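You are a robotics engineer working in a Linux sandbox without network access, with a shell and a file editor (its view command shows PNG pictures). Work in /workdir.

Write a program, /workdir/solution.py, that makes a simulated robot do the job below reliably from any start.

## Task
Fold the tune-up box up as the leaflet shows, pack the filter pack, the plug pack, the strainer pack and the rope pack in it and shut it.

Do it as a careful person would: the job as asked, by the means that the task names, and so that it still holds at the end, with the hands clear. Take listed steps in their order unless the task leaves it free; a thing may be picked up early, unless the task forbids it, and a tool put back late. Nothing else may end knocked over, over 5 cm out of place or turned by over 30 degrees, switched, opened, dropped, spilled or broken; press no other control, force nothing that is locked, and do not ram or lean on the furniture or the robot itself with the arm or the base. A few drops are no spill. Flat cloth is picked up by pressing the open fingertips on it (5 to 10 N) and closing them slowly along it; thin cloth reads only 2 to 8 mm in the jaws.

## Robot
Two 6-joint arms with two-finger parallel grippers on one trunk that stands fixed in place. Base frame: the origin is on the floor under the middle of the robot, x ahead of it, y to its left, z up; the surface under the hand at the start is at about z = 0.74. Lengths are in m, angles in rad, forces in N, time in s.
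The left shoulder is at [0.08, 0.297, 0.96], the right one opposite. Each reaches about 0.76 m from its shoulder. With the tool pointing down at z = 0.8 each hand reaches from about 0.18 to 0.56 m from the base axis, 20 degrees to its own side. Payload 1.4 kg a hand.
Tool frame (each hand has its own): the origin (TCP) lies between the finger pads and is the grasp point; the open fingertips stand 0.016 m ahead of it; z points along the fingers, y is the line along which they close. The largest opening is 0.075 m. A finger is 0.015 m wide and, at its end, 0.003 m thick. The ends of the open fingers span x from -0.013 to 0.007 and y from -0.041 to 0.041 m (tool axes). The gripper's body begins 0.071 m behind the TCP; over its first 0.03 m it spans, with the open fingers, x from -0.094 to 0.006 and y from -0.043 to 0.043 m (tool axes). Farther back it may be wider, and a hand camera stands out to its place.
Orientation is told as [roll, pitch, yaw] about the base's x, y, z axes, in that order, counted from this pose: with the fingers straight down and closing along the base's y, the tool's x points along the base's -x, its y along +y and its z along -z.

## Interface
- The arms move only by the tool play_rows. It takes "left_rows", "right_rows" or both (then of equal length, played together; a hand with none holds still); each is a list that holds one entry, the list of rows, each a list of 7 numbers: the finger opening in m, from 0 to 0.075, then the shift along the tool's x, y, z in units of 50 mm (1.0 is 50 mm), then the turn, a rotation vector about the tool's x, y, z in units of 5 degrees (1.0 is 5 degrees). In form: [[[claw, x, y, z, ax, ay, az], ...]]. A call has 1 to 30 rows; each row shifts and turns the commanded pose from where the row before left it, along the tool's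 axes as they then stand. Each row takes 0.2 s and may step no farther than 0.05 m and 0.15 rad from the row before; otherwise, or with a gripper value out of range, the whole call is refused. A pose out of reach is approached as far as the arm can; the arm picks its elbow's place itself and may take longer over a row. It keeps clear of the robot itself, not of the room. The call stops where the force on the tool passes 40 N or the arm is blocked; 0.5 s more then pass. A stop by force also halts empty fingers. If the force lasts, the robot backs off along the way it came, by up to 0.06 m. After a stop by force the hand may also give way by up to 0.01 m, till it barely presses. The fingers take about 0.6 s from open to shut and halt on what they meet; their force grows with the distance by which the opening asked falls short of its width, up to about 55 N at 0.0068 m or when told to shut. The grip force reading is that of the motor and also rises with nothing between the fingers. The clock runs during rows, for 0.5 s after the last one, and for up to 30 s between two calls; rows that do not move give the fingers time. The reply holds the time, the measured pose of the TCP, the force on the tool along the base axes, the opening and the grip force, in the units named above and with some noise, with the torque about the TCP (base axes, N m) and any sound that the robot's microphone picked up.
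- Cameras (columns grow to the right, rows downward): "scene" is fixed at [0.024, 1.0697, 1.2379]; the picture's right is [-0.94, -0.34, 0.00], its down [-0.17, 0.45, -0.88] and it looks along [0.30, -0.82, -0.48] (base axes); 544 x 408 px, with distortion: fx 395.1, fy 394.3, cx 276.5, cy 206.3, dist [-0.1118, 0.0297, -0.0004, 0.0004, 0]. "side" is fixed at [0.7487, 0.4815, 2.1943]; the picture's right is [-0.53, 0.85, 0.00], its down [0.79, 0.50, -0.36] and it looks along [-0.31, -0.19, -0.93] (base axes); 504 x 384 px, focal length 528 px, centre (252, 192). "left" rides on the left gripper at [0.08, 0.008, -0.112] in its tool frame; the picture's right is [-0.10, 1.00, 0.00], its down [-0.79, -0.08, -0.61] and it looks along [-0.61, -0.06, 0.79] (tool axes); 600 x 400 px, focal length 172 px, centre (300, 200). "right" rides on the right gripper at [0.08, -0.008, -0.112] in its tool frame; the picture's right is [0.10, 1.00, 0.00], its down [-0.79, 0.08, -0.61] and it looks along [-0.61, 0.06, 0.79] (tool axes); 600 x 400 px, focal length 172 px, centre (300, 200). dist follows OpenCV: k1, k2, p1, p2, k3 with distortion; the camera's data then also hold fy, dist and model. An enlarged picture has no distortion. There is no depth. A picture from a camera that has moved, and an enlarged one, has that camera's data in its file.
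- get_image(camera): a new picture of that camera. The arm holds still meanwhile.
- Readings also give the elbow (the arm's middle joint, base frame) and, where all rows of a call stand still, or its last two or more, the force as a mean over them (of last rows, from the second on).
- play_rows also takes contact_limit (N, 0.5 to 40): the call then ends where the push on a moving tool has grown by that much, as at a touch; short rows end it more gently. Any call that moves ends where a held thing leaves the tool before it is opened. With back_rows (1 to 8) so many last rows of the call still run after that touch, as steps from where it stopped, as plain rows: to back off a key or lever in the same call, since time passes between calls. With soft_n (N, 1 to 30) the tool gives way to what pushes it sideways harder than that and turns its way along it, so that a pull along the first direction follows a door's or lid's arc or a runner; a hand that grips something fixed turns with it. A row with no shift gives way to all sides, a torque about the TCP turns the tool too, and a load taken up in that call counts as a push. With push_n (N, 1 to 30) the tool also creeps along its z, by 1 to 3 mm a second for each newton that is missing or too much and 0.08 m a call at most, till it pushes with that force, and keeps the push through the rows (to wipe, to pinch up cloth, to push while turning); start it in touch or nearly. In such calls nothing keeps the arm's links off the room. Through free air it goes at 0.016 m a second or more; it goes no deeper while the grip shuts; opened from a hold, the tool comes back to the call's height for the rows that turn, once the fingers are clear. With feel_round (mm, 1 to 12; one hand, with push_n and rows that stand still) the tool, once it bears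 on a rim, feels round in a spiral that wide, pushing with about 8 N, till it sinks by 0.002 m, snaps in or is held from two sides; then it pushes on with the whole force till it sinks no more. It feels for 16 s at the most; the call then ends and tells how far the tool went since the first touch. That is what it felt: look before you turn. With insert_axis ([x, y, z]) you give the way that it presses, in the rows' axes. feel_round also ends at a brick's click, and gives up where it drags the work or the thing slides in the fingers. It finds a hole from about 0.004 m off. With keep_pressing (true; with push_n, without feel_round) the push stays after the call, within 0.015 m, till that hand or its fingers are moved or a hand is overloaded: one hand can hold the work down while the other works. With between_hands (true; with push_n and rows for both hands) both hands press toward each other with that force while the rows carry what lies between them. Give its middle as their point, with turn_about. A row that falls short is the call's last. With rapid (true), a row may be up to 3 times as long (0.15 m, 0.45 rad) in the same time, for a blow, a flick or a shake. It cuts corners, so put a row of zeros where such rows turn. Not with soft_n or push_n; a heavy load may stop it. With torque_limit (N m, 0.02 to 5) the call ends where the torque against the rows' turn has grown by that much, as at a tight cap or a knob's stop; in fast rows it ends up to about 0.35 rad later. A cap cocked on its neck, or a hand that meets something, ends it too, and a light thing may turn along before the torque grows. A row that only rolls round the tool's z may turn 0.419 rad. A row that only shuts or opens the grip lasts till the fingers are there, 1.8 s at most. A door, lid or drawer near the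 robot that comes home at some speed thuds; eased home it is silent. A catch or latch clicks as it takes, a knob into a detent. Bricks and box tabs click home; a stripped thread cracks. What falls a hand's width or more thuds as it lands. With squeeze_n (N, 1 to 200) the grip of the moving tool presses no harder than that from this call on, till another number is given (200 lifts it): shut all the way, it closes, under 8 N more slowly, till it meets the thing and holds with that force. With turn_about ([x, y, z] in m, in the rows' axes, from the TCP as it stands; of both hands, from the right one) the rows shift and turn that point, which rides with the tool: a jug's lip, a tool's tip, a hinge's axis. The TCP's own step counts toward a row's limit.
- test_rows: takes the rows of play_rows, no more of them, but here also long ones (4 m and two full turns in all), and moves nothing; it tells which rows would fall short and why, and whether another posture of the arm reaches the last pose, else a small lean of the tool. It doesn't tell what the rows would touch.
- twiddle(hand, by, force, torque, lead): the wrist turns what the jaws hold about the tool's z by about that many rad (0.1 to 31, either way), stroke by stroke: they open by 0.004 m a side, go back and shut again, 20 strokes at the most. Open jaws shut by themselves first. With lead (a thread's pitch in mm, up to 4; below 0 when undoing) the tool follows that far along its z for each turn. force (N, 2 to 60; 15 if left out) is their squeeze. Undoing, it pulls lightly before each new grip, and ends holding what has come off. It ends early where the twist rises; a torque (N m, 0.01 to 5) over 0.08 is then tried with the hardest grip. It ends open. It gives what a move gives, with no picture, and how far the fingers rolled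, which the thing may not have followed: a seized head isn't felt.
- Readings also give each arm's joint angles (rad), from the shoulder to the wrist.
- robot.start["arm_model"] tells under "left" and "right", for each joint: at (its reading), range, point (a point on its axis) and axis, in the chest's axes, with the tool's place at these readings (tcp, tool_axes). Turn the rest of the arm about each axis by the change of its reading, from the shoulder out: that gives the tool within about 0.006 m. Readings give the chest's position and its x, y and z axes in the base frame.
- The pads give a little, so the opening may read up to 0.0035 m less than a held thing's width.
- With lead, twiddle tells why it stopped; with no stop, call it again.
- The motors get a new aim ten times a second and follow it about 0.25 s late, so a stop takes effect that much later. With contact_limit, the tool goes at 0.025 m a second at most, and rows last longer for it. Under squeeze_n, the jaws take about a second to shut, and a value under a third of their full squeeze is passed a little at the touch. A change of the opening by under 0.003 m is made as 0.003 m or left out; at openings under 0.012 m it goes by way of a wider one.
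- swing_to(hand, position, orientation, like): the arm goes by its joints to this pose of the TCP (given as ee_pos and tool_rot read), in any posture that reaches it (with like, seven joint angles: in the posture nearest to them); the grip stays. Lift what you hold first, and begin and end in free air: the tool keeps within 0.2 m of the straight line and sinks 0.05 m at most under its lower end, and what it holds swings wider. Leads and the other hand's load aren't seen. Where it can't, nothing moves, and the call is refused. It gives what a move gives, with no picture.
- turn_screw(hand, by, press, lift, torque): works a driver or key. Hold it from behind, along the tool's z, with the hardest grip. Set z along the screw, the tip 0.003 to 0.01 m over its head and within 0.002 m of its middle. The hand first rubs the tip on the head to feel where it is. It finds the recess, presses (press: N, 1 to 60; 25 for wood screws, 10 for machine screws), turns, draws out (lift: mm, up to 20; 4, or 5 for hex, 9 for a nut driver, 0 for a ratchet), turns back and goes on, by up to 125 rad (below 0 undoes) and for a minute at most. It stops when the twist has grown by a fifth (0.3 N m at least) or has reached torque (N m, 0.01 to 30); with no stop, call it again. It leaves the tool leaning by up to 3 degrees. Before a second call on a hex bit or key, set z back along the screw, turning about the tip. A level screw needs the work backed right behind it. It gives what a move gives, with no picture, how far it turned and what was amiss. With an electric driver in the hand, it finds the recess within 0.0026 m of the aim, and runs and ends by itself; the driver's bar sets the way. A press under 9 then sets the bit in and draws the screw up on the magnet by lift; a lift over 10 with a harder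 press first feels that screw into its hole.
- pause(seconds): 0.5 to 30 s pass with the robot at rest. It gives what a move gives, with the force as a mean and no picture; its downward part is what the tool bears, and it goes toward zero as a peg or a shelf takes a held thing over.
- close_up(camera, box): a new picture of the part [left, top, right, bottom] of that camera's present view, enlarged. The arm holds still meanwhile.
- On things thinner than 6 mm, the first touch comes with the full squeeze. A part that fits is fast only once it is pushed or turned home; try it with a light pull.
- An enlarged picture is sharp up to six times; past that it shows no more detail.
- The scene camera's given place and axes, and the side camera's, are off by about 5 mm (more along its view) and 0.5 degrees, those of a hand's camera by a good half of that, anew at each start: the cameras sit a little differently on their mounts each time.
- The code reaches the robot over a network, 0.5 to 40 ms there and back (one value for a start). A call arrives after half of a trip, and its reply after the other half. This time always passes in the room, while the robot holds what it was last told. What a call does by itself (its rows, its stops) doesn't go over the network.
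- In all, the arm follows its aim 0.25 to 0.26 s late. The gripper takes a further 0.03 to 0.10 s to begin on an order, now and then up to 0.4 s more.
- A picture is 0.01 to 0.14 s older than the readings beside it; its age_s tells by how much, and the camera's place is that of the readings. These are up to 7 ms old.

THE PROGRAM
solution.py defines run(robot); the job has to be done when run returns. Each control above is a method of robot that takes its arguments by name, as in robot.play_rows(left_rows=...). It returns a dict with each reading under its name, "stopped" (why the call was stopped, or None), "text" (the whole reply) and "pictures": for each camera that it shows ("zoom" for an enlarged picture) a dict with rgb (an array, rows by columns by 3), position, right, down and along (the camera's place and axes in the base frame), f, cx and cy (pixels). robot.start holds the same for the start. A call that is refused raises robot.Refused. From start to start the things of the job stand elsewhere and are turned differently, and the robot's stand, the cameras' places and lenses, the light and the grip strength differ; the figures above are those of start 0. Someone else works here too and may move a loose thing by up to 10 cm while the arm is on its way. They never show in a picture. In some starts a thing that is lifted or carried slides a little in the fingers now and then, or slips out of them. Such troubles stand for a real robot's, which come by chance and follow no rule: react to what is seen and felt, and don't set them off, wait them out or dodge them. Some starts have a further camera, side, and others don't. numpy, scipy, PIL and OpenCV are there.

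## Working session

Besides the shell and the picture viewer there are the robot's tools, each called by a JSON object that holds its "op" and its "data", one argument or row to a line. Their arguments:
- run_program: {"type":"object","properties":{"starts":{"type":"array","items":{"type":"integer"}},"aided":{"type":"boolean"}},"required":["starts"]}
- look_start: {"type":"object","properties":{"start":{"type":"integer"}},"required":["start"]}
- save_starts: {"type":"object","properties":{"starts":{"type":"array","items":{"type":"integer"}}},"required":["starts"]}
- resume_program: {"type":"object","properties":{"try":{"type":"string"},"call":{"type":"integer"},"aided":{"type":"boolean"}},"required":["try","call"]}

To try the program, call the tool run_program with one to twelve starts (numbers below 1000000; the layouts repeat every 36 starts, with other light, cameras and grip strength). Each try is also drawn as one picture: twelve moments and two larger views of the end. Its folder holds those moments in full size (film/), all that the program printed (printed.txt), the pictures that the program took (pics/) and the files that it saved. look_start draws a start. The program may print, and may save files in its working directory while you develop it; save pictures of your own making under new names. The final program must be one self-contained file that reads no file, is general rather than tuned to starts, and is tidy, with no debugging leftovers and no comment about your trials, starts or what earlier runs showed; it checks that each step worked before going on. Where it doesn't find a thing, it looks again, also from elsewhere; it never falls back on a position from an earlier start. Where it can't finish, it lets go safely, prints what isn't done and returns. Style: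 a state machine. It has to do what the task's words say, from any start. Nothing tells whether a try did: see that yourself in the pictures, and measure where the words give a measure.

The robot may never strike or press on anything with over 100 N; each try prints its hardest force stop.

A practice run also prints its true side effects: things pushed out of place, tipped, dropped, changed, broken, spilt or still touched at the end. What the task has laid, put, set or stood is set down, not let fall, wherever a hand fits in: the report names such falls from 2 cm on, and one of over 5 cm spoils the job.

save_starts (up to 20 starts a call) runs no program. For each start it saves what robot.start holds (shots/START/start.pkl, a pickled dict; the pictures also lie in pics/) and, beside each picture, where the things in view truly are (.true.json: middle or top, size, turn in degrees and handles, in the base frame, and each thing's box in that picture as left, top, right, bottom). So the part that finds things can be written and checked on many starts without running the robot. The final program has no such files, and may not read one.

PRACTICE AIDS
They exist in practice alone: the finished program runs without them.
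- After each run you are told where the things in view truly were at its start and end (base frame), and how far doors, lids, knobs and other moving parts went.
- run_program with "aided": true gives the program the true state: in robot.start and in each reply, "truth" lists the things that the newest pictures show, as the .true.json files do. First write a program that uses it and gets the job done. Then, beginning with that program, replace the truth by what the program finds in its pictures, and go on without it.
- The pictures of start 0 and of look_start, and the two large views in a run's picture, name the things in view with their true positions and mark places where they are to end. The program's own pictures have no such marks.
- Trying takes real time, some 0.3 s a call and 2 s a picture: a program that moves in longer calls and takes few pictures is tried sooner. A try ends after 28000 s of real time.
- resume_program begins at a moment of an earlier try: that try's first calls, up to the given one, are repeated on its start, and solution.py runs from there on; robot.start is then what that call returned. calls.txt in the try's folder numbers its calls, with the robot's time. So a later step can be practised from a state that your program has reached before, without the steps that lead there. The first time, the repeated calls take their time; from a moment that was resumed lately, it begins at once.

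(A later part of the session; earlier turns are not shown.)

```bash
cd /workdir; cat src/a_geom.py src/b_arm.py src/c_box.py
```

```text
import contextlib
import itertools
import math

import cv2
import numpy as np
from scipy import ndimage, optimize
from scipy.spatial import distance
from scipy.spatial.transform import Rotation

# Lengths are in mm and angles in degrees everywhere; the robot's units appear only in Robot calls.

X, Y, Z = np.eye(3)
TOOL_DOWN = np.diag([-1.0, 1.0, -1.0])
HANDS = ("left", "right")
TIP = 16.0                      # the fingertips lie this far ahead of the TCP
OPEN = 75.0


class Trouble(Exception):
    """A step did not work."""


class NoRoom(Trouble):
    """The arms can't do a step where the things now stand."""


class GiveUp(Exception):
    """A step has been tried too often."""


def unit(v):
    v = np.asarray(v, float)
    return v / np.linalg.norm(v)


def wrap(angle, period=360.0):
    return (angle + period / 2) % period - period / 2


def sind(a):
    return math.sin(math.radians(a))


def cosd(a):
    return math.cos(math.radians(a))


def heading(v):
    return math.degrees(math.atan2(v[1], v[0]))


def rot(axis, angle):
    x, y, z = unit(axis)
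    k = np.array([[0, -z, y], [z, 0, -x], [-y, x, 0]])
    return np.eye(3) + sind(angle) * k + (1 - cosd(angle)) * k @ k


def rotvec(R):
    return np.degrees(Rotation.from_matrix(R).as_rotvec())


def from_rotvec(v):
    return Rotation.from_rotvec(np.radians(v)).as_matrix()


def frame(R=None, p=(0, 0, 0)):
    T = np.eye(4)
    if R is not None:
        T[:3, :3] = R
    T[:3, 3] = p
    return T


def shift(*p):
    return frame(None, p[0] if len(p) == 1 else p)


def inv(T):
    return frame(T[:3, :3].T, -T[:3, :3].T @ T[:3, 3])


def apply(T, points):
    return np.asarray(points, float) @ T[:3, :3].T + T[:3, 3]


def turn_about(point, axis, angle):
    R = rot(axis, angle)
    return frame(R, point - R @ np.asarray(point, float))


def planar(x, y, yaw, z=0.0):
    return frame(rot(Z, yaw), (x, y, z))


def blend(A, B, s):
    turn = from_rotvec(s * rotvec(A[:3, :3].T @ B[:3, :3]))
    return frame(A[:3, :3] @ turn, (1 - s) * A[:3, 3] + s * B[:3, 3])


def apart(A, B):
    """Distance and angle between two poses."""
    return np.linalg.norm(A[:3, 3] - B[:3, 3]), np.linalg.norm(rotvec(A[:3, :3].T @ B[:3, :3]))


def aim(along, camera_side):
    """Tool orientation with the fingers pointing along one direction and the camera toward another."""
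    z = unit(along)
    x = unit(np.asarray(camera_side, float) - z * np.dot(z, camera_side))
    return np.column_stack([x, np.cross(z, x), z])


def tip_pose(R, point, tip=(0, 0, TIP)):
    """The TCP pose that puts a given point of the fingers on a point."""
    return frame(R, np.asarray(point, float) - R @ np.asarray(tip, float))
from a_geom import *


# ---------------------------------------------------------------- arms

JOINT_LOW = np.array([-148.0, -88.0, 2.0, -88.0, 2.0, -118.0])
JOINT_HIGH = np.array([173.0, 118.0, 175.0, 88.0, 178.0, 118.0])
SHOULDER_Z = 960.0
UPPER_ARM, FOREARM, FOREARM_SLOPE = 264.0, math.hypot(245, 60), math.atan2(60, 245)
WRIST_IN_TOOL = np.array([-44.0, 0.0, -166.3])
JOINT_STIFFNESS = np.array([4.0, 7.0, 5.5, 0.3, 0.3, 0.17])     # N m per degree


def side_of(hand):
    return 1.0 if hand == "left" else -1.0


def arm_base(hand):
    return np.array([60.0, 300.0 * side_of(hand), SHOULDER_Z])


def posture(hand, T):
    """Joint angles for a TCP pose, the margin to the nearest joint limit, and points along the arm."""
    s = side_of(hand)
    wrist = apply(T, WRIST_IN_TOOL)
    d = wrist - arm_base(hand)
    yaw = heading(d)
    plane = rot(Z, yaw)
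    R = plane.T @ T[:3, :3]
    pitch = math.atan2(-R[0, 2], -R[2, 2])
    roll = math.degrees(math.asin(max(-1.0, min(1.0, R[1, 2]))))
    rest = (rot(Y, math.degrees(pitch)) @ rot(X, roll)).T @ R @ TOOL_DOWN
    spin = heading(rest[:, 0])
    r = math.hypot(d[0], d[1]) - 20 + 74 * math.sin(pitch)
    h = d[2] + 74 * math.cos(pitch)
    span = math.hypot(r, h)
    spare = UPPER_ARM + FOREARM - span
    span = min(max(span, 30.0), UPPER_ARM + FOREARM - 1e-6)
    upper = math.atan2(h, r) + math.acos((UPPER_ARM ** 2 + span ** 2 - FOREARM ** 2) / (2 * UPPER_ARM * span))
    er, eh = UPPER_ARM * math.cos(upper), UPPER_ARM * math.sin(upper)
    fore = math.degrees(FOREARM_SLOPE - math.atan2(h - eh, r - er))
    q2 = 90 - math.degrees(upper)
    q = np.array([-s * yaw, q2, 90 + fore - q2, 90 + math.degrees(pitch) - fore, 90 + s * roll, s * spin])
    margin = min(np.min(q - JOINT_LOW), np.min(JOINT_HIGH - q), spare)
    points = [arm_base(hand) + plane @ (20 + a, 0, b) for a, b in ((0, 0), (er, eh), (r, h))] + [wrist]
    return q, margin, np.array(points)


def true_pose(hand, q, errors=np.zeros(27)):
    """The TCP pose for joint readings, given the arm's errors: 6 joint offsets, then 7 link shifts."""
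    s = side_of(hand)
    q = q + errors[:6]
    links = ((rot(Z, -s * q[0]), arm_base(hand)), (rot(Y, q[1]), (20, 0, 0)), (rot(Y, q[2] - 90), (0, 0, 264)),
             (rot(Y, q[3] - 90), (245, 0, 60)), (rot(X, s * (q[4] - 90)), (0, 0, -74)),
             (rot(Z, s * q[5]), (0, 0, 0)), (TOOL_DOWN, (-44, 0, -166.3)))
    T = np.eye(4)
    for (R, p), off in zip(links, errors[6:].reshape(7, 3)):
        T = T @ frame(R, p + off)
    return T


def joint_give(hand, q, point):
    """How far each joint gives way per newton along x, y and z at a point of the tool."""
    here = apply(true_pose(hand, q), point)
    levers = np.array([apply(true_pose(hand, q + 0.01 * e), point) - here for e in np.eye(6)]) / math.radians(10)
    return levers / JOINT_STIFFNESS[:, None]


def camera_mount(hand):
    s = side_of(hand)
    axes = np.array([[-0.0978 * s, -0.7866, -0.6096], [0.9952, -0.0773 * s, -0.0599 * s], [0, -0.6126, 0.7904]])
    return frame(Rotation.from_matrix(axes).as_matrix(), (79.8, 7.8 * s, -112.0))


def cuboid(xs, ys, zs):
    return np.array([(x, y, z) for x in xs for y in ys for z in zs], float)


CORNERS = cuboid((-1, 1), (-1, 1), (-1, 1))


def rod(a, b, radius):
    along = unit(np.subtract(b, a))
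    across = unit(np.cross(along, X if abs(along[0]) < 0.8 else Y))
    ring = np.array([rot(along, k * 45) @ across for k in range(8)]) * radius * 1.05
    return np.vstack([a + ring, b + ring])


def gripper_parts(hand, gap):
    """Convex pieces of the gripper in the tool frame."""
    levels = ((TIP, -5, 3), (-14, -35, 7.5), (-42, -64, 19), (-52, -100, 23), (-65, -100, 23))
    parts = []
    for s in (-1, 1):
        rings = [cuboid((x, 7), (s * gap / 2, s * (gap / 2 + t)), (z,)) for z, x, t in levels]
        parts += [np.vstack(pair) for pair in zip(rings, rings[1:])]
    y = 8 * side_of(hand)
    return parts + [cuboid((-97, 7), (-43, 43), (-90, -65)), rod((-44, 0, -90), (-44, 0, -200), 29),
                    cuboid((68, 98), (y - 12, y + 12), (-135, -105)), rod((-20, 0, -122), (75, y, -124), 6)]


def arm_parts(hand, T):
    """Convex pieces of the arm in the base frame."""
    shoulder, elbow, forearm_end, wrist = posture(hand, T)[2]
    outward = unit(np.cross(T[:3, 2], np.cross(Z, wrist - shoulder)))
    return [rod(shoulder, elbow, 42), rod(elbow, forearm_end, 45), rod(forearm_end, wrist, 40),
            rod(wrist, wrist + 72 * outward, 32), rod(forearm_end, wrist + 55 * outward, 32)]


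def build_finger_balls():
    """Balls (x, distance from the pad, z, radius) that fill one finger."""
    balls = []
    for depth in (1.5, 6, 11, 17, 24, 31, 39, 48, 58, 70):
        radius = np.interp(depth, (0, 30, 58, 68), (3, 7.5, 19, 23)) / 2
        back = np.interp(depth, (0, 58, 68), (-5, -64, -100)) + radius
        count = math.ceil((7 - radius - back) / max(5, 1.3 * radius)) + 1
        balls += [(x, radius, TIP - depth, radius) for x in np.linspace(back, 7 - radius, count)]
    return np.array(balls)


FINGER_BALLS = build_finger_balls()
PALM_BALLS = np.array([(x, y, -78, 14) for x in (-84, -64, -44, -24, -6) for y in (-30, -10, 10, 30)]
                      + [(-44, 0, -z, 30) for z in (105, 125, 145, 166)]
                      + [(83, 0, -120, 24), (50, 0, -123, 12), (25, 0, -123, 12), (0, 0, -122, 12)], float)


def finger_balls(T, gap):
    x, y, z, radius = FINGER_BALLS.T
    centres = np.vstack([np.c_[x, s * (gap / 2 + y), z] for s in (-1, 1)])
    return np.c_[apply(T, centres), np.tile(radius, 2)]


def arm_balls(T, joints):
    """Balls (centre, radius) round the gripper's body and the arm, in the base frame."""
    shoulder, elbow, forearm_end, wrist = joints
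    outward = unit(np.cross(T[:3, 2], np.cross(Z, wrist - shoulder)))
    arm = [(*forearm_end, 52), (*(wrist + 65 * outward), 38), (*((forearm_end + wrist) / 2 + 58 * outward), 34)]
    arm += [(*(forearm_end + s * (elbow - forearm_end)), 36) for s in (0.2, 0.4, 0.6, 0.8)]
    return np.vstack([np.c_[apply(T, PALM_BALLS[:, :3]), PALM_BALLS[:, 3]], arm])


class Hands:
    """Moves the two tools through absolute poses and keeps track of what they were told."""

    def __init__(self, robot):
        self.robot = robot
        self.reply = robot.start
        self.told = {h: self.pose(h) for h in HANDS}
        self.grip = {h: OPEN for h in HANDS}
        self.heard_click = False

    def pose(self, hand):
        R = Rotation.from_euler("xyz", self.reply[hand + "_tool_rot"]).as_matrix() @ TOOL_DOWN
        return frame(R, 1000 * np.array(self.reply[hand + "_ee_pos"]))

    def force(self, hand):
        return np.array(self.reply[hand + "_contact_force"], float)

    def gap(self, hand):
        return 1000 * self.reply[hand + "_finger_gap"]

    def swing(self, hand, T):
        """Goes by the joints; returns whether the robot found a way."""
        q = np.radians(posture(hand, T)[0])
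        try:
            self.reply = self.robot.swing_to(
                hand=hand, position=(T[:3, 3] / 1000).tolist(), like=np.insert(q, 2, 0.0).tolist(),
                orientation=Rotation.from_matrix(T[:3, :3] @ TOOL_DOWN).as_euler("xyz").tolist())
        except self.robot.Refused:
            return False
        self.told[hand] = self.pose(hand) if self.reply["stopped"] else T.copy()
        return not self.reply["stopped"]

    def move(self, paths, speed=150.0, turn=35.0, grips=None, settle=0, **options):
        """Follows the waypoints {hand: [pose, ...]}, with one opening for all of them or one for each.

        Two hands pass their waypoints together. Returns why the robot stopped early, or None.
        """
        step, twist = min(0.2 * speed, 45.0), min(0.2 * turn, 8.0)
        count = max(1, *(len(p) for p in paths.values()))
        stops, openings = {}, {}
        for h, path in paths.items():
            stops[h] = [self.told[h], *path]
            stops[h] += stops[h][-1:] * (count - len(path))
            wanted = (grips or {}).get(h, self.grip[h])
            openings[h] = [self.grip[h], *wanted] if np.ndim(wanted) else [wanted] * (count + 1)
        marks = []
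        for i in range(count):
            legs = [apart(*s[i:i + 2]) for s in stops.values()]
            n = max(1, math.ceil(max(max(d / step, a / twist) for d, a in legs) - 1e-6))
            marks += [(i, (k + 1) / n) for k in range(n)]
        marks += marks[-1:] * settle
        for first in range(0, len(marks), 30):
            tracks, rows = {}, {}
            for h in paths:
                part = marks[first:first + 30]
                tracks[h] = [self.told[h]] + [blend(*stops[h][i:i + 2], s) for i, s in part]
                widths = [np.clip(np.interp(s, (0, 1), openings[h][i:i + 2]), 0, OPEN) for i, s in part]
                rows[h + "_rows"] = [[self._row(*leg) for leg in zip(widths, tracks[h], tracks[h][1:])]]
                self.grip[h] = float(widths[-1])
            self.reply = self.robot.play_rows(**rows, **options)
            self.heard_click |= "click" in str(self.reply.get("heard"))
            stopped = self.reply["stopped"] or ("out of reach" if "out of reach" in self.reply["text"] else None)
            for h, track in tracks.items():
                self.told[h] = self._told_after(h, track, stopped)
            if stopped:
                return stopped
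        return None

    @staticmethod
    def _row(width, A, B):
        step = inv(A) @ B
        return [float(width) / 1000] + (step[:3, 3] / 50).tolist() + (rotvec(step[:3, :3]) / 5).tolist()

    def _told_after(self, hand, track, stopped):
        if not stopped:
            return track[-1]
        here = self.pose(hand)
        if "row's line" not in stopped:
            return here
        fine = [blend(a, b, s) for a, b in zip(track, track[1:]) for s in np.linspace(0, 1, 21)]
        return min(fine, key=lambda T: np.dot(apart(T, here), (1.0, 0.5)))

    def go(self, hand, *poses, grip=None, **options):
        return self.move({hand: list(poses)}, grips=None if grip is None else {hand: grip}, **options)

    def set_grip(self, hand, width, **options):
        return self.go(hand, grip=width, settle=1, **options)

    def pause(self, seconds):
        self.reply = self.robot.pause(seconds=seconds)

    def picture(self, camera, box=None):
        if box is None:
            self.seen = self.robot.get_image(camera=camera)
        else:
            self.seen = self.robot.close_up(camera=camera, box=[int(round(b)) for b in box])
        return self.seen["pictures"][camera if box is None else "zoom"]
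from b_arm import *


# ---------------------------------------------------------------- the box

CARD = 3.0
FLUTE = 7.65
TABLE_Z = 740.0


def mirrored(outline):
    return [(-u, v) for u, v in outline[::-1]]


def symmetric(half):
    return half + mirrored(half)


def build_panels():
    """Panel name -> (parent, point on its crease, crease axis, outline), in the flat blank.

    The origin lies on the table under the middle of the floor; the lid is toward +v.
    """
    ear = [(100, 83.5), (148, 83.5), (148, 124), (138, 143.2), (100, 143.2)]
    wing = [(92.5, 146.3), (100, 148), (110, 154.3), (120, 164), (129, 179), (137.2, 195.3), (137.2, 278.7),
            (92.5, 295.6)]
    panels = {
        "floor": (None, (0, 0), X, symmetric([(96.5, -86.6), (96.5, 86.6)])),
        "front": ("floor", (0, -86.6), -X, symmetric([(98, -140), (98, -86.6)])),
        "ridge": ("front", (0, -139.7), -X, symmetric([(94.3, -146.4), (94.5, -140)])),
        "inner": ("ridge", (0, -146.4), -X, symmetric([(36, -198), (38, -201), (68, -201), (70, -198),
                                                       (91, -198), (94.3, -146.4)])),
        "back": ("floor", (0, 86.6), X, symmetric([(96.5, 86.6), (96.5, 140)])),
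        "lid": ("back", (0, 139.7), X, symmetric([(92.5, 140), (92.5, 302.7)])),
        "flap": ("lid", (0, 302.3), X, symmetric([(87, 302.7), (76, 347.5)])),
    }
    for name, s in (("near", -1), ("far", 1)):
        def place(outline, s=s):
            return outline if s > 0 else mirrored(outline)
        panels[name + " side"] = ("floor", (s * 96.5, 0), -s * Y,
                                  place([(96.5, -83.5), (149.7, -83.5), (149.7, 83.5), (96.5, 83.5)]))
        panels[name + " front ear"] = (name + " side", (0, -83.2), -X, place([(u, -v) for u, v in ear[::-1]]))
        panels[name + " back ear"] = (name + " side", (0, 83.2), X, place(ear))
        panels[name + " wing"] = ("lid", (s * 92.5, 0), -s * Y, place(wing))
    return {name: (parent, np.array([*point, CARD / 2]), axis, np.array(outline, float))
            for name, (parent, point, axis, outline) in panels.items()}


PANELS = build_panels()
CREASES = [name for name in PANELS if name != "floor"]


def panel_frames(angles):
    """Where each panel of the flat blank goes under the given crease angles."""
    frames = {"floor": np.eye(4)}
    for name in CREASES:
        parent, point, axis, _ = PANELS[name]
        frames[name] = frames[parent] @ turn_about(point, axis, angles.get(name, 0.0))
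    return frames


class View:
    """A picture with its camera; the pose's columns are right, down and along."""

    def __init__(self, name, picture):
        self.name = name
        self.rgb = np.asarray(picture["rgb"])
        R = Rotation.from_matrix(np.column_stack([picture[k] for k in ("right", "down", "along")])).as_matrix()
        self.given = self.pose = frame(R, 1000 * np.asarray(picture["position"], float))
        self.f = np.array([picture["f"], picture.get("fy", picture["f"])], float)
        self.centre = np.array([picture["cx"], picture["cy"]], float) - 0.5
        self.size = self.rgb.shape[1::-1]
        if picture.get("dist") is not None:
            K = np.array([[self.f[0], 0, self.centre[0]], [0, self.f[1], self.centre[1]], [0, 0, 1]])
            self.rgb = cv2.undistort(self.rgb, K, np.asarray(picture["dist"], float))

    def project(self, points, pose=None):
        c = apply(inv(self.pose if pose is None else pose), points)
        return self.centre + self.f * c[..., :2] / np.maximum(c[..., 2:], 1.0)

    def rays(self, pixels):
        xy = (np.asarray(pixels, float) - self.centre) / self.f
        return np.concatenate([xy, np.ones_like(xy[..., :1])], -1) @ self.pose[:3, :3].T

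    def on_level(self, pixels, z):
        d = self.rays(pixels)
        return self.pose[:3, 3] + d * ((z - self.pose[2, 3]) / d[..., 2:])

    def holds(self, pixels, border=0.0):
        return np.all((pixels >= border) & (pixels <= np.array(self.size) - 1 - border), axis=-1)
```

```bash
cd /workdir; cat src/e_rig.py src/f_plan.py
```

```text
from d_see import *


# ---------------------------------------------------------------- hands and eyes together

TRUNK = {"plate": (shift(42, 0, 829), np.array([122.0, 445.0, 29.0])),
         "above the plate": (shift(0, 0, 893), np.array([172.0, 410.0, 50.0]))}


def other(hand):
    return HANDS[hand == "left"]


class Rig:
    """Moves the hands in true coordinates and keeps the estimate up to date."""

    def __init__(self, robot):
        self.hands = Hands(robot)
        self.estimate = Estimate()
        self.things = {}                # name -> (pose, half size) of what stands on the table
        self.packed = {}                # the same for what lies in the box, relative to the box
        self.held = None                # hand, pack, and the tool's pose in the pack's frame
        self.gains = {}

    def carries(self, hand):
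        return self.held is not None and self.held[0] == hand

    def where(self, hand):
        return self.estimate.tool(hand, self.hands.pose(hand))

    def aimed(self, hand):
        return self.estimate.tool(hand, self.hands.told[hand])

    def pushing(self, hand, T, force, point):
        """The aim at which the soft joints, held back at a pose, make a point of the tool exert a force."""
        q = posture(hand, self.estimate.reading(hand, T))[0]
        return self.estimate.tool_at(hand, q + joint_give(hand, q, point) @ force)

    def move(self, paths, **options):
        readings = {h: [self.estimate.reading(h, T) for T in path] for h, path in paths.items()}
        if any(posture(h, T)[1] < 1 for h, path in readings.items() for T in path):
            raise Trouble("a pose is out of the arm's reach")
        stopped = self.hands.move(readings, **options)
        if stopped and "left the tool" not in stopped and "contact_limit" not in options:
            raise Trouble("the arm was stopped: " + stopped)
        return stopped

    def go(self, hand, *poses, grip=None, **options):
        return self.move({hand: poses}, grips=None if grip is None else {hand: grip}, **options)

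    def rebase(self, hand):
        """Takes the pose of a free hand as its command, which pushing lets drift."""
        self.hands.told[hand] = self.hands.pose(hand)

    def rise(self, hand, height):
        """Takes a hand straight up, as far as the arm allows."""
        poses = (shift(0, 0, h) @ self.where(hand) for h in np.linspace(height, 0, 12))
        self.go(hand, *itertools.islice((T for T in poses if posture(hand, self.estimate.reading(hand, T))[1] > 2), 1), speed=100)
        self.rebase(hand)

    def home_in(self, hand, T, within=1.2, **options):
        """Brings a free hand to a pose, making up for what the soft joints fall short."""
        self.go(hand, T, **{"speed": 80.0, "settle": 1, **options})
        for _ in range(3):
            short = apply(self.where(hand), TIP * Z) - apply(T, TIP * Z)
            if np.linalg.norm(short) < within or np.linalg.norm(self.hands.force(hand)) > 12:
                break
            self.rebase(hand)
            self.go(hand, T, settle=1)

    def swing(self, hand, T):
        return self.hands.swing(hand, self.estimate.reading(hand, T))

    def robot_parts(self, without_camera_of=None):
        plate, half = TRUNK["plate"]
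        parts = [apply(plate, CORNERS * half), rod((0, 0, 300), (0, 0, 840), 75)]
        for hand in HANDS:
            T = self.where(hand)
            parts.append(rod(arm_base(hand) - 110 * Z, arm_base(hand), 55))
            own = gripper_parts(hand, self.hands.gap(hand))
            parts += [apply(T, p) for p in (own[:-2] if hand == without_camera_of else own)] + arm_parts(hand, T)
        return parts

    def prepare(self, camera, picture):
        view = View(camera, picture)
        if camera in HANDS:
            self.estimate.arm_moved(camera, view.given @ inv(camera_mount(camera)))
        view.pose = self.estimate.camera(view)
        grow = 2 * int(np.clip(view.f[0] / 130, 5, 14)) + 1
        view.robot = cv2.dilate(silhouette(view, self.robot_parts(camera)), np.ones((grow, grow), np.uint8))
        things = silhouette(view, [apply(F, CORNERS * (half + 5)) for F, half in self.things.values()])
        view.hidden = (view.robot | things).astype(np.float32)
        view.box = cv2.dilate(silhouette(view, panel_slabs(self.estimate.frames())), np.ones((grow, grow), np.uint8))
        if camera not in self.gains:
            self.gains[camera] = colour_gains(view)
        view.rgb = np.clip(view.rgb * self.gains[camera], 0, 255).astype(np.uint8)
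        smooth = cv2.GaussianBlur(view.rgb.astype(np.float32) / 255, (0, 0), 0.6)
        view.hsv = cv2.cvtColor(smooth, cv2.COLOR_RGB2HSV).transpose(2, 0, 1)
        view.card = card_likeness(view.rgb)
        view.warm = view.rgb[..., 0].astype(np.float32) - view.rgb[..., 2]
        return view

    def view(self, camera, around=None):
        """A new picture; enlarged to hold the given points, if any."""
        if around is None:
            return self.prepare(camera, self.hands.picture(camera))
        whole = View(camera, self.hands.robot.start["pictures"][camera])
        pose = self.estimate.camera(whole) if camera not in HANDS else self.where(camera) @ camera_mount(camera)
        pixels = whole.project(around, pose)
        low = np.clip(pixels.min(0), 0, np.array(whole.size) - 40)
        high = np.clip(pixels.max(0), low + 39, whole.size)
        return self.prepare(camera, self.hands.picture(camera, [*low, *high]))
from e_rig import *


# ---------------------------------------------------------------- keeping clear

FIXED_BALLS = np.array([(60, 300, 978, 60), (60, -300, 978, 60)] + [(-47, 0, z, 27) for z in range(950, 1400, 40)], float)


def panel_block(name, F):
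    outline = PANELS[name][3]
    low, high = outline.min(0), outline.max(0)
    return F @ shift(*(low + high) / 2, CARD / 2), np.array([*(high - low) / 2, CARD / 2])


class Blocks:
    """Named cuboids, each a frame at its middle with half its size."""

    def __init__(self, blocks):
        self.blocks, self.names = blocks, list(blocks)
        self.back = np.array([inv(F) for F, _ in blocks.values()])
        self.half = np.array([half for _, half in blocks.values()])

    def gaps(self, balls):
        """The least distance of each cuboid from the balls."""
        local = balls[:, :3] @ self.back[:, :3, :3].transpose(0, 2, 1) + self.back[:, None, :3, 3]
        out = np.abs(local) - self.half[:, None]
        away = np.linalg.norm(np.maximum(out, 0), axis=2) + np.minimum(out.max(2), 0)
        return (away - balls[:, 3]).min(1)

    def between(self, a, b):
        """The corners of the cuboids that may stand between two points, by name."""
        sides = [np.sign(p) * (np.abs(p) > self.half) for p in (self.back[:, :3] @ (*point, 1) for point in (a, b))]
        return {name: apply(F, CORNERS * half) for (name, (F, half)), both in zip(self.blocks.items(), sides[0] * sides[1])
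                if both.max() < 1}


TRUNK_BLOCKS = Blocks(TRUNK)


def ball_gap(a, b):
    return (distance.cdist(a[:, :3], b[:, :3]) - a[:, 3:] - b[:, 3]).min()


def coarse_balls(hand, T, gap):
    return np.vstack([arm_balls(T, posture(hand, T)[2]), finger_balls(T, gap)[::5]])


def leaning(tilt, toward, camera):
    """Tool orientation that leans from the vertical toward one heading, with the camera toward another."""
    return rot(rot(Z, toward) @ Y, tilt) @ aim(-Z, rot(Z, camera) @ X)


def leanings(tilts):
    return [(tilt, leaning(tilt, toward, camera)) for tilt in tilts for camera in range(0, 360, 30)
            for toward in (range(0, 360, 45) if tilt else (0,))]


class Room(Rig):
    """Knows what stands where, and finds ways for the arms."""

    def __init__(self, robot):
        super().__init__(robot)
        self.random = np.random.default_rng(0)
        self.fussiness = 0.0

    def blocks(self, angles=None):
        frames = self.estimate.frames(changes=angles)
        packed = {name: (frames["floor"] @ F, half) for name, (F, half) in self.packed.items()}
        return Blocks({**{name: panel_block(name, F) for name, F in frames.items()}, **self.things, **packed})

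    def joint_room(self, hand, T):
        """How far a true pose is from the arm's limits and from the robot's own body."""
        _, margin, joints = posture(hand, self.estimate.reading(hand, T))
        balls = arm_balls(T, joints)
        return min(margin, TRUNK_BLOCKS.gaps(balls).min(), ball_gap(balls, FIXED_BALLS))

    def room(self, hand, T, gap, blocks, touched=()):
        """The least distance from the things in the room; the fingers may touch those named."""
        body, fingers = arm_balls(T, posture(hand, T)[2]), finger_balls(T, gap)
        free = [name not in touched for name in blocks.names]
        gaps = [blocks.gaps(body).min(), blocks.gaps(fingers)[free].min(initial=99.0),
                (body[:, 2] - body[:, 3]).min() - TABLE_Z]
        if "table" not in touched:
            gaps.append((fingers[:, 2] - fingers[:, 3]).min() - TABLE_Z)
        return min(gaps)

    def ease(self, hand, poses, gap, touched, blocks, enough=15.0):
        """How comfortably a hand passes through poses; below zero it can't."""
        least = enough
        for T, around in zip(poses, blocks if isinstance(blocks, list) else itertools.repeat(blocks)):
            if posture(hand, T)[1] < -3:
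                return -99.0
            least = min(least, self.joint_room(hand, T) - 5 - self.fussiness, self.room(hand, T, gap, around, touched))
            if least < 0:
                return -99.0
        return least

    def best(self, rated, what):
        score, choice = max(rated, key=lambda option: option[0], default=(-99.0, None))
        self.note(f"#best {what}: {score:.1f}")
        if score < -50:
            raise NoRoom("no room to " + what)
        return choice

    def _way_checker(self, hand, ends, gap, load):
        blocks = self.blocks()
        partner = np.vstack([coarse_balls(other(hand), self.where(other(hand)), self.hands.gap(other(hand))),
                             FIXED_BALLS])

        def rooms(q):
            T = self.estimate.tool_at(hand, q)
            _, margin, joints = posture(hand, true_pose(hand, q))
            balls = np.vstack([arm_balls(T, joints), finger_balls(T, gap)[::5]])
            free = self.room(hand, T, gap, blocks)
            if load is not None:
                carried = np.c_[apply(T, load[:, :3]), load[:, 3]]
                free = min(free, blocks.gaps(carried).min(), (carried[:, 2] - carried[:, 3]).min() - TABLE_Z)
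                balls = np.vstack([balls, carried])
            return np.array([margin, TRUNK_BLOCKS.gaps(balls).min(), ball_gap(balls, partner), free])

        wanted = np.array([6.0, 10.0, 22.0, 25.0])
        at_ends = [(q, rooms(q) - 0.5) for q in ends]

        def is_free(q):
            needed = np.min([wanted] + [r + 0.8 * max(0.0, np.abs(q - end).max() - 2) for end, r in at_ends], axis=0)
            return bool(np.all(rooms(q) >= needed))
        return is_free

    def _find_way(self, start, goal, is_free):
        """Joint waypoints from two random trees that grow toward each other."""
        def steps(a, b):
            return np.linspace(a, b, 2 + int(np.abs(b - a).max() / 2.5))[1:]

        def is_clear(a, b):
            return all(is_free(q) for q in self.random.permutation(steps(a, b)))

        def grow(tree, target):
            branch = min(tree, key=lambda nodes: np.linalg.norm(nodes[-1] - target))
            reached = list(itertools.takewhile(is_free, steps(branch[-1], target)))
            if not reached:
                return None
            tree += [branch + [q] for q in reached[::-1][::6]]
            return branch + [reached[-1]]

        if is_clear(start, goal):
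            return [start, goal]
        trees = [[start]], [[goal]]
        for i in range(600):
            spread = np.array([25, 25, 25, 25, 25, 40]) * self.random.uniform(0.2, 1.5)
            target = start + self.random.uniform() * (goal - start) + spread * self.random.normal(size=6)
            first = grow(trees[i % 2], np.clip(target, JOINT_LOW, JOINT_HIGH))
            second = first and grow(trees[1 - i % 2], first[-1])
            if second and np.allclose(first[-1], second[-1]):
                way = (first + second[-2::-1])[::1 - 2 * (i % 2)]
                for _ in range(25):
                    a, b = sorted(self.random.integers(len(way) - 1, size=2))
                    p, q = (way[k] + self.random.uniform() * (way[k + 1] - way[k]) for k in (a, b))
                    if a < b and is_clear(p, q):
                        way = way[:a + 1] + [p, q] + way[b + 1:]
                return way
        raise Trouble("no free way for the arm")

    def travel(self, hand, T, grip=None, load=None, speed=200.0):
        """Goes to a true pose round everything known; a load is given as balls in the tool frame."""
        self.rebase(hand)
        start = posture(hand, self.hands.told[hand])[0]
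        goal, margin, _ = posture(hand, self.estimate.reading(hand, T))
        if margin < 1:
            raise Trouble("a pose is out of the arm's reach")
        gap = max(self.hands.gap(hand), grip or 0.0)
        way = self._find_way(start, goal, self._way_checker(hand, (start, goal), gap, load))
        along = np.r_[0, np.cumsum([np.abs(b - a).max() + 1e-6 for a, b in zip(way, way[1:])])]
        marks = np.linspace(0, along[-1], 2 + int(along[-1] / 4.5))[1:]
        joints = np.column_stack([np.interp(marks, along, column) for column in np.transpose(way)])
        stopped = self.hands.go(hand, *[true_pose(hand, q) for q in joints], grip=grip, speed=speed, turn=40, settle=1)
        if stopped:
            raise Trouble("the arm was stopped on its way: " + stopped)

    def park(self, hand):
        """Takes a hand to its own side, out of the other one's way."""
        T = frame(TOOL_DOWN, (250, 390 * side_of(hand), 930))
        if apart(self.where(hand), T)[0] > 40:
            self.travel(hand, T)
```

```bash
cd /workdir; cat src/f_zeyes.py src/h_shut.py
```

```text
from f_plan import *


# ---------------------------------------------------------------- finding things

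PACK_SIZES = {"filter": (100, 52, 26), "plug": (88, 25, 25), "strainer": (70, 30, 28), "rope": (66, 50, 24)}
PACK_GROUND = cuboid((130, 830), (-620, 520), (TABLE_Z, TABLE_Z + 30))
LEAFLET_FACE = frame(rot(Y, 30)) @ shift(0, 0, 153)                # seen from the middle of its lower edge
LEAFLET_HALF = np.array([1.0, 210.0, 150.0])

# Hand postures for learning the arm's errors: place from the point looked at (x, outward, z), yaw, pitch, roll.
LEARNING_POSES = ((-60, 0, 140, -20, 0, 0), (0, -50, 65, -40, 20, 0), (0, -50, 65, -40, 45, 0), (0, 0, 65, -90, 30, 0),
                  (-30, 0, 65, -40, 10, 35), (-30, 0, 65, -40, 10, -35), (-60, 60, 65, 30, 0, 0), (-100, 0, 65, -120, 0, 0))

# Places from which a hand's camera overlooks the table: hand, x, y, and the heading that it faces.
OUTLOOKS = (("right", 370, -330, -75), ("right", 370, -330, 70), ("right", 450, -160, -50), ("right", 450, -160, 100),
            ("left", 430, 130, -90), ("right", 270, -300, 0), ("left", 330, 330, 80))


def half_size(name):
    return np.array(PACK_SIZES[name]) / 2


def leaflet_pairs(place, depths):
    """Pairs of points just inside and just outside the leaflet's outline."""
    ring = np.array([(0, s, t, 0, 0, np.sign(t)) for s in np.linspace(-0.9, 0.9, 14) for t in (-1, 1)]
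                    + [(0, s, t, 0, np.sign(s), 0) for s in (-1, 1) for t in np.linspace(-0.9, 0.9, 10)])
    F = planar(*place, TABLE_Z) @ LEAFLET_FACE
    return [apply(F, np.vstack([ring[:, :3] * LEAFLET_HALF + side * depth * ring[:, 3:] for depth in depths]))
            for side in (-1, 1)]


def pack_patches(view, name):
    """Patches of a pack's colour that could lie on the table, as (outline, place, millimetres per pixel)."""
    patches, wall = [], colour_mask(view, "wall")
    for outline in blobs(colour_mask(view, name) & silhouette(view, [PACK_GROUND]), 7, 8):
        middle = view.on_level(outline.mean(0), TABLE_Z + 14)
        grain = np.linalg.norm(middle - view.pose[:3, 3]) / view.f[0]
        (left, top), (right, bottom) = (np.maximum(outline.mean(0) + s * 45 / grain, 0).astype(int) for s in (-1, 1))
        on_table = np.all(middle >= PACK_GROUND.min(0)) and np.all(middle <= PACK_GROUND.max(0))
        if on_table and wall[top:bottom + 1, left:right + 1].mean() < 0.4:
            patches.append((outline, middle, grain))
    return patches[:3]


class Eyes(Room):
    """Finds the box, the packs, the leaflet and the table's edges, and keeps track of them."""

    def __init__(self, robot):
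        super().__init__(robot)
        self.unsure = set()             # creases whose angles have to be found anew
        self.firm = set()               # creases that are locked
        self.calm = True                # whether the box has been left alone since it was last seen
        self.edges = []

    def inland(self, point):
        """How far a point lies within the table's near edge and right end."""
        return min(normal @ point[:3] - offset for normal, offset in self.edges)

    def outlooks(self):
        """Takes a free hand to one outlook after the other, and names it each time."""
        for hand, x, y, facing in OUTLOOKS:
            T = frame(rot(Z, facing) @ TOOL_DOWN, (x, y, TABLE_Z + 170))
            if not self.carries(hand) and self.ease(hand, [T], OPEN, (), self.blocks()) >= 0:
                self.park(other(hand))
                self.travel(hand, T, grip=OPEN)
                yield hand

    def find_table_edges(self):
        views = []
        for hand in self.outlooks():
            views.append(self.view(hand))
            near = len(views) > 1 and table_edge(views, X, np.arange(100.0, 420.0, 2), np.arange(-430.0, 600.0, 8))
            end = near and table_edge(views, Y, np.arange(-720.0, -380.0, 2), -np.arange(near[1] + 20, 700.0, 6))
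            self.note_edges(views)
            if end:
                self.edges = [near, end]
                return
        raise Trouble("the table's edges are not to be seen")

    def find_leaflet(self):
        self.things.pop("leaflet", None)
        views = [self.view(camera) for camera in ("scene", *HANDS)]
        whites = [colour_mask(view, "leaflet").astype(np.float32) for view in views]
        place, score = locate(lambda at, depths: [(view, white, leaflet_pairs(at, depths)) for view, white in zip(views, whites)],
                              np.array([660.0, 170.0, 0.0]), 300, 25)
        self.note(f"leaflet {ints(place)} {score:.0f}")
        if score < 10:
            raise Trouble("the leaflet is not to be seen")
        self.things["leaflet"] = (planar(*place, TABLE_Z) @ LEAFLET_FACE @ shift(20, 0, 0), LEAFLET_HALF + (24, 10, 5))

    # -- the packs

    def put(self, name, pose):
        """Enters a pack as lying in the box or elsewhere."""
        self.forget(name)
        inside = inv(self.estimate.frames()["floor"]) @ pose
        u, v, _ = apply(inside, CORNERS * half_size(name)).T
        if self.estimate.angles()["front"] > 60 and np.abs(u).max() < 100 and np.abs(v).max() < 92:
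            self.packed[name] = inside, half_size(name)
        else:
            self.things[name] = pose, half_size(name)

    def pose_of(self, name):
        """Where a pack was last seen or put; None if that isn't known."""
        if name in self.packed:
            return self.estimate.frames()["floor"] @ self.packed[name][0]
        return self.things[name][0] if name in self.things else None

    def forget(self, name):
        self.things.pop(name, None)
        self.packed.pop(name, None)

    def sight(self, view, name, doubt):
        """Enters a pack if a picture shows it well enough, lying on the table or on card."""
        half, blocks, found = half_size(name), self.blocks(), []
        level = TABLE_Z + half[2] + 1.5
        for outline, middle, grain in pack_patches(view, name):
            covers = [corners for cover, corners in blocks.between(middle, view.pose[:3, 3]).items() if cover != name]
            pose, misfit, plain = fit_cuboid(view, outline, half, lambda p: planar(*p, level),
                                             [np.array([*middle[:2], yaw]) for yaw in (0, 60, 120)],
                                             view.robot | silhouette(view, covers))
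            self.note(f"#sight {view.name[0]} {name} {ints(pose[:2, 3])},{heading(pose[:, 0]):.0f} m{misfit:.1f} p{plain:.2f} g{grain:.1f}")
            if plain > 0.45 and misfit < 2.5 + 0.8 * grain and (misfit + grain) / plain ** 2 < doubt:
                found.append((misfit / plain, pose))
        if found:
            pose = min(found, key=lambda option: option[0])[1]
            before = self.pose_of(name)
            self.put(name, pose @ planar(0, 0, 180 * (before is not None and pose[:3, 0] @ before[:3, 0] < 0)))
        return bool(found)

    def spot_packs(self, camera, names, doubt=9.0):
        """Looks for packs with one camera, closely where need be; returns the names of those it didn't find."""
        view = self.view(camera) if names else None
        return [name for name in names if not self.sight(view, name, min(doubt, 4.0))
                and not any(self.sight(self.view(camera, middle + CORNERS * (85, 85, 20)), name, doubt)
                            for _, middle, _ in pack_patches(view, name))]

    def see_pack(self, hand, name, expected):
        """Makes sure that the pack below a hand still lies about where it was."""
        if self.spot_packs(hand, [name], 7.0) and self.spot_packs("scene", [name]):
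            self.forget(name)
        if self.pose_of(name) is None or sum(apart(expected, self.pose_of(name))) > 30:
            raise Trouble(f"the {name} pack is not where it was")

    def see_held(self, hand, name, grasp):
        """The grasp (the tool in the pack's frame) as it is now, since the pack may have slid in the fingers."""
        view, tool = self.view(hand), self.where(hand)
        held = tool @ inv(grasp)
        area = silhouette(view, [apply(held, CORNERS * (half_size(name) + (35, 6, 30)))])
        outlines = blobs(colour_mask(view, name) & area, 31, 100)
        if not outlines:
            raise Trouble(f"the {name} pack is not in the fingers")
        pose, misfit, plain = fit_cuboid(view, outlines[0], half_size(name), lambda p: held @ frame(rot(Y, p[3]), p[:3]),
                                         [np.zeros(4)], view.robot)
        self.note(f"#held {name} {ints((inv(held) @ pose)[:3, 3])} {ints(rotvec((inv(held) @ pose)[:3, :3]))} {misfit:.1f} {plain:.2f}")
        return inv(pose) @ tool if misfit < 2.5 and plain > 0.3 else grasp

    def find_packs(self, names):
        """Looks for packs with the fixed camera and then, as long as one is missing, from several places."""
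        missing = self.spot_packs("scene", names)
        for hand in self.outlooks() if missing else ():
            missing = self.spot_packs(hand, missing)
            if not missing:
                return
        for name in missing:
            self.forget(name)
        if missing:
            raise Trouble("no sight of the pack: " + ", ".join(missing))

    # -- the box

    def assume(self, angles, spread=3.0):
        for crease, angle in angles.items():
            self.estimate.loosen(self.estimate.crease_index(crease), spread, angle)

    def disturbed(self, *creases, drift=4.0):
        """Notes that the box may have slid, and that some creases have new angles."""
        self.unsure.update(creases)
        self.calm = False
        self.estimate.blur(self.estimate.part["place"], [drift, drift, 0.35 * drift])
        for crease, angle in self.estimate.angles().items():
            self.estimate.blur(self.estimate.crease_index(crease), 2.0 if angle > 3 and crease not in self.firm else 0.2)

    def overview(self, margin=30.0):
        """The fixed camera's picture, enlarged round the box."""
        corners = np.vstack(panel_slabs(self.estimate.frames()))
        return self.view("scene", (corners[None] + margin * CORNERS[:, None]).reshape(-1, 3))

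    def fit_box(self, views, span, turn):
        """Searches for the box and takes in what the pictures show of it; returns whether it was found."""
        estimate, place = self.estimate, self.estimate.part["place"]
        before = estimate.x.copy(), estimate.P.copy()
        x = estimate.search(views, span, turn)
        estimate.blur(place, np.abs(x - estimate.x)[place] + (1.5, 1.5, 0.5))
        for crease in sorted(self.unsure, key=CREASES.index):
            estimate.scan(views, x, crease)
        share = estimate.fit(views, x)
        self.note(f"#fit {'+'.join(v.name[0] for v in views)} {span} {share:.2f} d={ints((estimate.x - before[0])[place])}")
        if share < FOUND:
            estimate.x, estimate.P = before
            return False
        if estimate.angles()["back"] < 10:
            estimate.lying_on = "floor"
        self.unsure, self.calm = set(), True
        return True

    def refind_box(self, views):
        """Searches widely; the box may also have rocked over its back crease."""
        estimate = self.estimate
        for _ in range(2):
            if self.fit_box(views, 130, 30):
                return
            if estimate.angles()["back"] > 10:
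                estimate.lying_on = "floor" if estimate.lying_on == "back" else "back"
                self.disturbed("back")
        raise Trouble("the box is not to be made out")

    def look(self, hand):
        """Brings the estimate up to date from where a hand is."""
        expected, calm = self.estimate.frames()["floor"], self.calm
        own = self.view(hand)
        if (calm and self.fit_box([own], 0, 0)) or self.fit_box([own, self.overview()], 24, 8):
            return
        self.refind_box([own, self.overview(130)])
        if calm and sum(apart(expected, self.estimate.frames()["floor"])) > 30:
            raise Trouble("the box is not where it was")

    def find_box(self):
        """Finds the flat blank anywhere on the table."""
        estimate, place = self.estimate, self.estimate.part["place"]
        scene = self.view("scene")
        estimate.loosen(place, (20, 20, 3), (430, 180, 0))
        estimate.x = estimate.search([scene], 260, 50)
        found = [self.fit_box([scene], 12, 5)] + [self.fit_box([self.view(hand)], 70, 10) for hand in HANDS]
        if sum(found) < 2:
            raise Trouble("the blank is not to be seen")

    # -- learning the errors of arms and cameras

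    def learn_arm(self, hand):
        """Looks at the box from many postures."""
        s, middle = side_of(hand), self.estimate.box()[:3, 3]
        middle = arm_base(hand) + (middle - arm_base(hand)) * min(1.0, 450 / np.linalg.norm((middle - arm_base(hand))[:2]))
        self.park(other(hand))
        for x, y, z, yaw, pitch, roll in LEARNING_POSES:
            R = rot(Z, s * yaw) @ rot(Y, -pitch) @ rot(X, s * roll) @ TOOL_DOWN
            poses = (frame(R, (middle[0] + x - back, middle[1] + s * y, TABLE_Z + z + up)) for up in (0, 30, 60) for back in (0, 50))
            T = next((T for T in poses if self.ease(hand, [T], OPEN, (), self.blocks(), 30) >= 10), None)
            if T is not None:
                self.travel(hand, T, grip=OPEN)
                self.fit_box([self.view(hand)], 24, 8)

    def learn_fingertips(self, hand):
        """Takes a close picture of the open fingertips against flat card; returns whether that worked."""
        frames, blocks, rated = self.estimate.frames(), self.blocks(), []
        for u, v, yaw, pitch in itertools.product((-40, 0, 40), (-150, -100, -50, 0, 50, 200), range(-90, 91, 30), (0, 20)):
            T = frame(rot(Z, yaw) @ rot(Y, -pitch) @ TOOL_DOWN, apply(self.estimate.box(), (u, v, 52)))
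            camera = (T @ camera_mount(hand))[:3, 3]
            rays = apply(T, [(6, side * 52, TIP + 8) for side in (-1, 1)]) - camera
            behind = apply(inv(frames["floor"]), camera + rays * (TABLE_Z - camera[2]) / rays[:, 2:])
            if np.all(np.abs(behind[:, 0]) < 80) and np.all(behind[:, 1] > -180) and np.all(behind[:, 1] < 290):
                rated.append((self.ease(hand, [T], OPEN, (), blocks) - 0.02 * abs(yaw) - 0.02 * abs(v) - 0.1 * pitch, T))
        for _, T in sorted((option for option in rated if option[0] > -50), key=lambda option: -option[0])[:3]:
            self.park(other(hand))
            self.travel(hand, T, grip=OPEN)
            self.look(hand)
            close = self.view(hand, apply(self.where(hand), cuboid((-12, 25), (-60, 60), (TIP,))))
            if self.estimate.fit_fingertips(close, self.hands.gap(hand)):
                self.look(hand)
                return True
        return False
from g_fold import *


# ---------------------------------------------------------------- shutting the lid

RIDGE_TOP = (-82.5, 56.0)
LID_HALF_SHUT = 50.0
LID_TAKEN = 62.0
TUCK = ((63, 85), (64, 102), (66, 113), (72, 113), (77, 110))       # lid and flap while the flap goes in
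SHUT = {"back": 89, "lid": 92, "flap": 88, "near wing": 90, "far wing": 90, "near back ear": 90, "far back ear": 90}
FRONT_WALL = ["front", "ridge", "inner", "near front ear", "far front ear"]


class Closer(Folder):
    def lid_pose(self, way, lid, back=90.0):
        """Closed fingers on the lid: the farther it is shut, the nearer to its hinge."""
        R, u = way
        spot = spot_on("lid", u, np.interp(lid, (15, LID_HALF_SHUT), (135, 45)))
        return self.touching(R, {"back": back, "lid": lid}, "lid", spot)

    def back_pose(self, way, back=90.0):
        R, u = way
        return self.touching(R, {"back": back}, "back", spot_on("back", u, 36))

    def corner_pose(self, way, lid, flap):
        """The pose and opening with one fingertip on the lid and the other on its flap."""
        side, pitch = way
        frames = self.estimate.frames(changes={"back": 90, "lid": lid, "flap": flap})
        tips = [apply(frames[panel], spot_on("flap", 0, out)) for panel, out in (("lid", -24), ("flap", 28))]
        along = frames["floor"][:3, 0]
        R = aim(np.cross(tips[0] - tips[1], along), side * along) @ rot(Y, pitch)
        return tip_pose(R, np.mean(tips, 0), TIP_POINT), np.linalg.norm(tips[0] - tips[1])

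    def ridge_pose(self, way):
        R = self.corner_pose(way, 90, 50)[0][:3, :3]
        return tip_pose(R, apply(self.estimate.box(), (0, *RIDGE_TOP)), TIP_POINT)

    def plan_shutting(self):
        """How the left hand pushes lid and back wall, and how the right one holds the front wall and the flap."""
        angles, yaw = self.estimate.angles(), heading(self.estimate.box()[:, 0])
        stages = [(angles["lid"], angles["back"]), (angles["lid"], 90), (30, 90), (LID_HALF_SHUT, 90)]
        blocks = [self.blocks({"lid": lid, "back": back}) for lid, back in stages]
        pushes, tucks = [], []
        for u, tilt, aside, camera in itertools.product((-30, 0), (30, 40), (-30, 0, 30), range(0, 360, 30)):
            way = leaning(tilt, yaw + 90 + aside, camera), u
            if posture("left", self.back_pose(way))[1] > 5:
                poses = [self.lid_pose(way, *stage) for stage in stages] + [self.back_pose(way)]
                ease = self.ease("left", poses, 0, ["back", "lid", "flap"], blocks + blocks[-1:])
                pushes.append((ease, 0.05 * abs(u) + 0.03 * abs(aside), coarse_balls("left", poses[-2], 0), way))
        stages = ((LID_TAKEN, 55), TUCK[2], TUCK[-1], (91, -15))
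        blocks = [self.blocks({"back": 90, "lid": lid, "flap": max(flap, 90 * (lid > 90))}) for lid, flap in stages]
        for way in itertools.product((-1, 1), (-20, -10, 0, 10, 20)):
            poses = [self.corner_pose(way, *stage)[0] for stage in stages] + [self.ridge_pose(way)]
            ease = self.ease("right", poses, 40, ["flap", "lid", *FRONT_WALL], blocks + blocks[-1:])
            if min(self.joint_room("right", T) for T in self.way_to_corner(way)[0]) > 8:
                tucks.append((ease, 0.15 * abs(way[1]), coarse_balls("right", poses[0], 55), way))
        rooms = [(min(a[0], b[0], ball_gap(a[2], b[2]) - ARMS_APART), a, b) for a in pushes for b in tucks]
        return self.best([(room - a[1] - b[1], (a[3], b[3])) for room, a, b in rooms if room >= 0], "shut the lid")

    def lower_lid(self, push, tuck):
        """The right hand holds the front wall while the left one raises the back wall and brings the wings in."""
        self.park("left")
        self.travel("right", shift(0, 0, 35) @ self.ridge_pose(tuck), grip=0)
        self.look("right")
        self.bear_down("right", self.ridge_pose(tuck), 10)
        self.note("holding", "right")
        angles = self.estimate.angles()
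        self.travel("left", self.lid_pose(push, angles["lid"], angles["back"] - 9) @ shift(0, 0, -30), grip=0)
        self.look("left")
        angles = self.estimate.angles()
        first = min(angles["lid"], LID_HALF_SHUT)
        self.disturbed("back", "lid", "flap")
        self.go("left", *[self.lid_pose(push, angles["lid"], back) for back in np.linspace(angles["back"] - 9, 90, 7)],
                *[self.lid_pose(push, lid) for lid in np.linspace(first, LID_HALF_SHUT, 8)], speed=70, settle=1)
        self.note("swept", "left")
        self.assume({"back": 90, "lid": LID_HALF_SHUT})

    def way_to_corner(self, tuck):
        """The right hand's poses from the front wall up round the flap, then along with the lid's corner; its opening."""
        T, gap = self.corner_pose(tuck, LID_TAKEN, np.clip(self.estimate.angles()["flap"] - 10, 50, 80))
        corners = [apply(self.estimate.frames(changes={"back": 90, "lid": lid})["lid"], PANELS["flap"][1])
                   for lid in np.linspace(LID_HALF_SHUT - 14, LID_TAKEN, 5)]
        arc = [shift(corner - corners[-1]) @ T for corner in corners]
        aside = shift(-60 * self.estimate.box()[:3, 1]) @ self.ridge_pose(tuck)
        return [shift(0, 0, 20) @ aside, shift(0, 0, 100) @ aside, shift(0, 0, 15) @ arc[0]], arc, gap

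    def take_corner(self, push, tuck):
        """The right hand takes the lid over at its flap, and the left one moves behind the back wall."""
        rise, arc, gap = self.way_to_corner(tuck)
        self.go("right", shift(0, 0, 12) @ self.where("right"), *rise, grip=[0, 0, gap, gap], speed=90, squeeze_n=200)
        self.rebase("right")
        self.go("right", *arc, speed=50, settle=1)
        self.note("taken", "left", "right")
        away = shift(0, 0, -22)
        self.go("left", self.where("left") @ away, self.back_pose(push, 70) @ away @ away, self.back_pose(push, 70),
                self.back_pose(push), speed=60, settle=1)
        self.note("backed", "left", "right")

    def tuck_flap(self, push, tuck):
        """Both hands make up for what the soft joints give way to the flap's spring."""
        extra = {hand: np.zeros(3) for hand in HANDS}
        for lid, flap in TUCK:
            T, gap = self.corner_pose(tuck, lid, flap)
            goals = {"left": self.back_pose(push), "right": T}
            for _ in range(3):
                self.move({h: [shift(extra[h]) @ goals[h]] for h in HANDS}, grips={"right": gap}, speed=30, turn=20, settle=1)
                short = {h: apply(goals[h], TIP_POINT) - apply(self.where(h), TIP_POINT) for h in HANDS}
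                self.note(f"tuck {lid} {flap} x={extra['left'][1]:.0f},{extra['right'][1]:.0f},{extra['right'][2]:.0f}", "left", "right")
                if max(map(np.linalg.norm, short.values())) < 2.0:
                    break
                extra = {h: np.clip(extra[h] + 0.9 * short[h], -20, 20) for h in HANDS}

    def press_home(self, push, tuck):
        for lid, flap in ((78, 70), (80, 25), (86, 0), (91, -15)):
            T, gap = self.corner_pose(tuck, lid, flap)
            self.move({"left": [self.back_pose(push)], "right": [T]}, grips={"right": gap}, speed=30, turn=20, settle=1)
            self.note(f"press {lid}", "left", "right")
        self.hands.pause(5)
        self.note("home", "right")
        self.lift_off("right")
        self.go("left", self.back_pose(push, 70), self.back_pose(push, 70) @ shift(0, 0, -60), speed=80)

    def shut(self, push, tuck):
        self.lower_lid(push, tuck)
        self.take_corner(push, tuck)
        self.tuck_flap(push, tuck)
        self.press_home(push, tuck)
        self.assume(SHUT)
```

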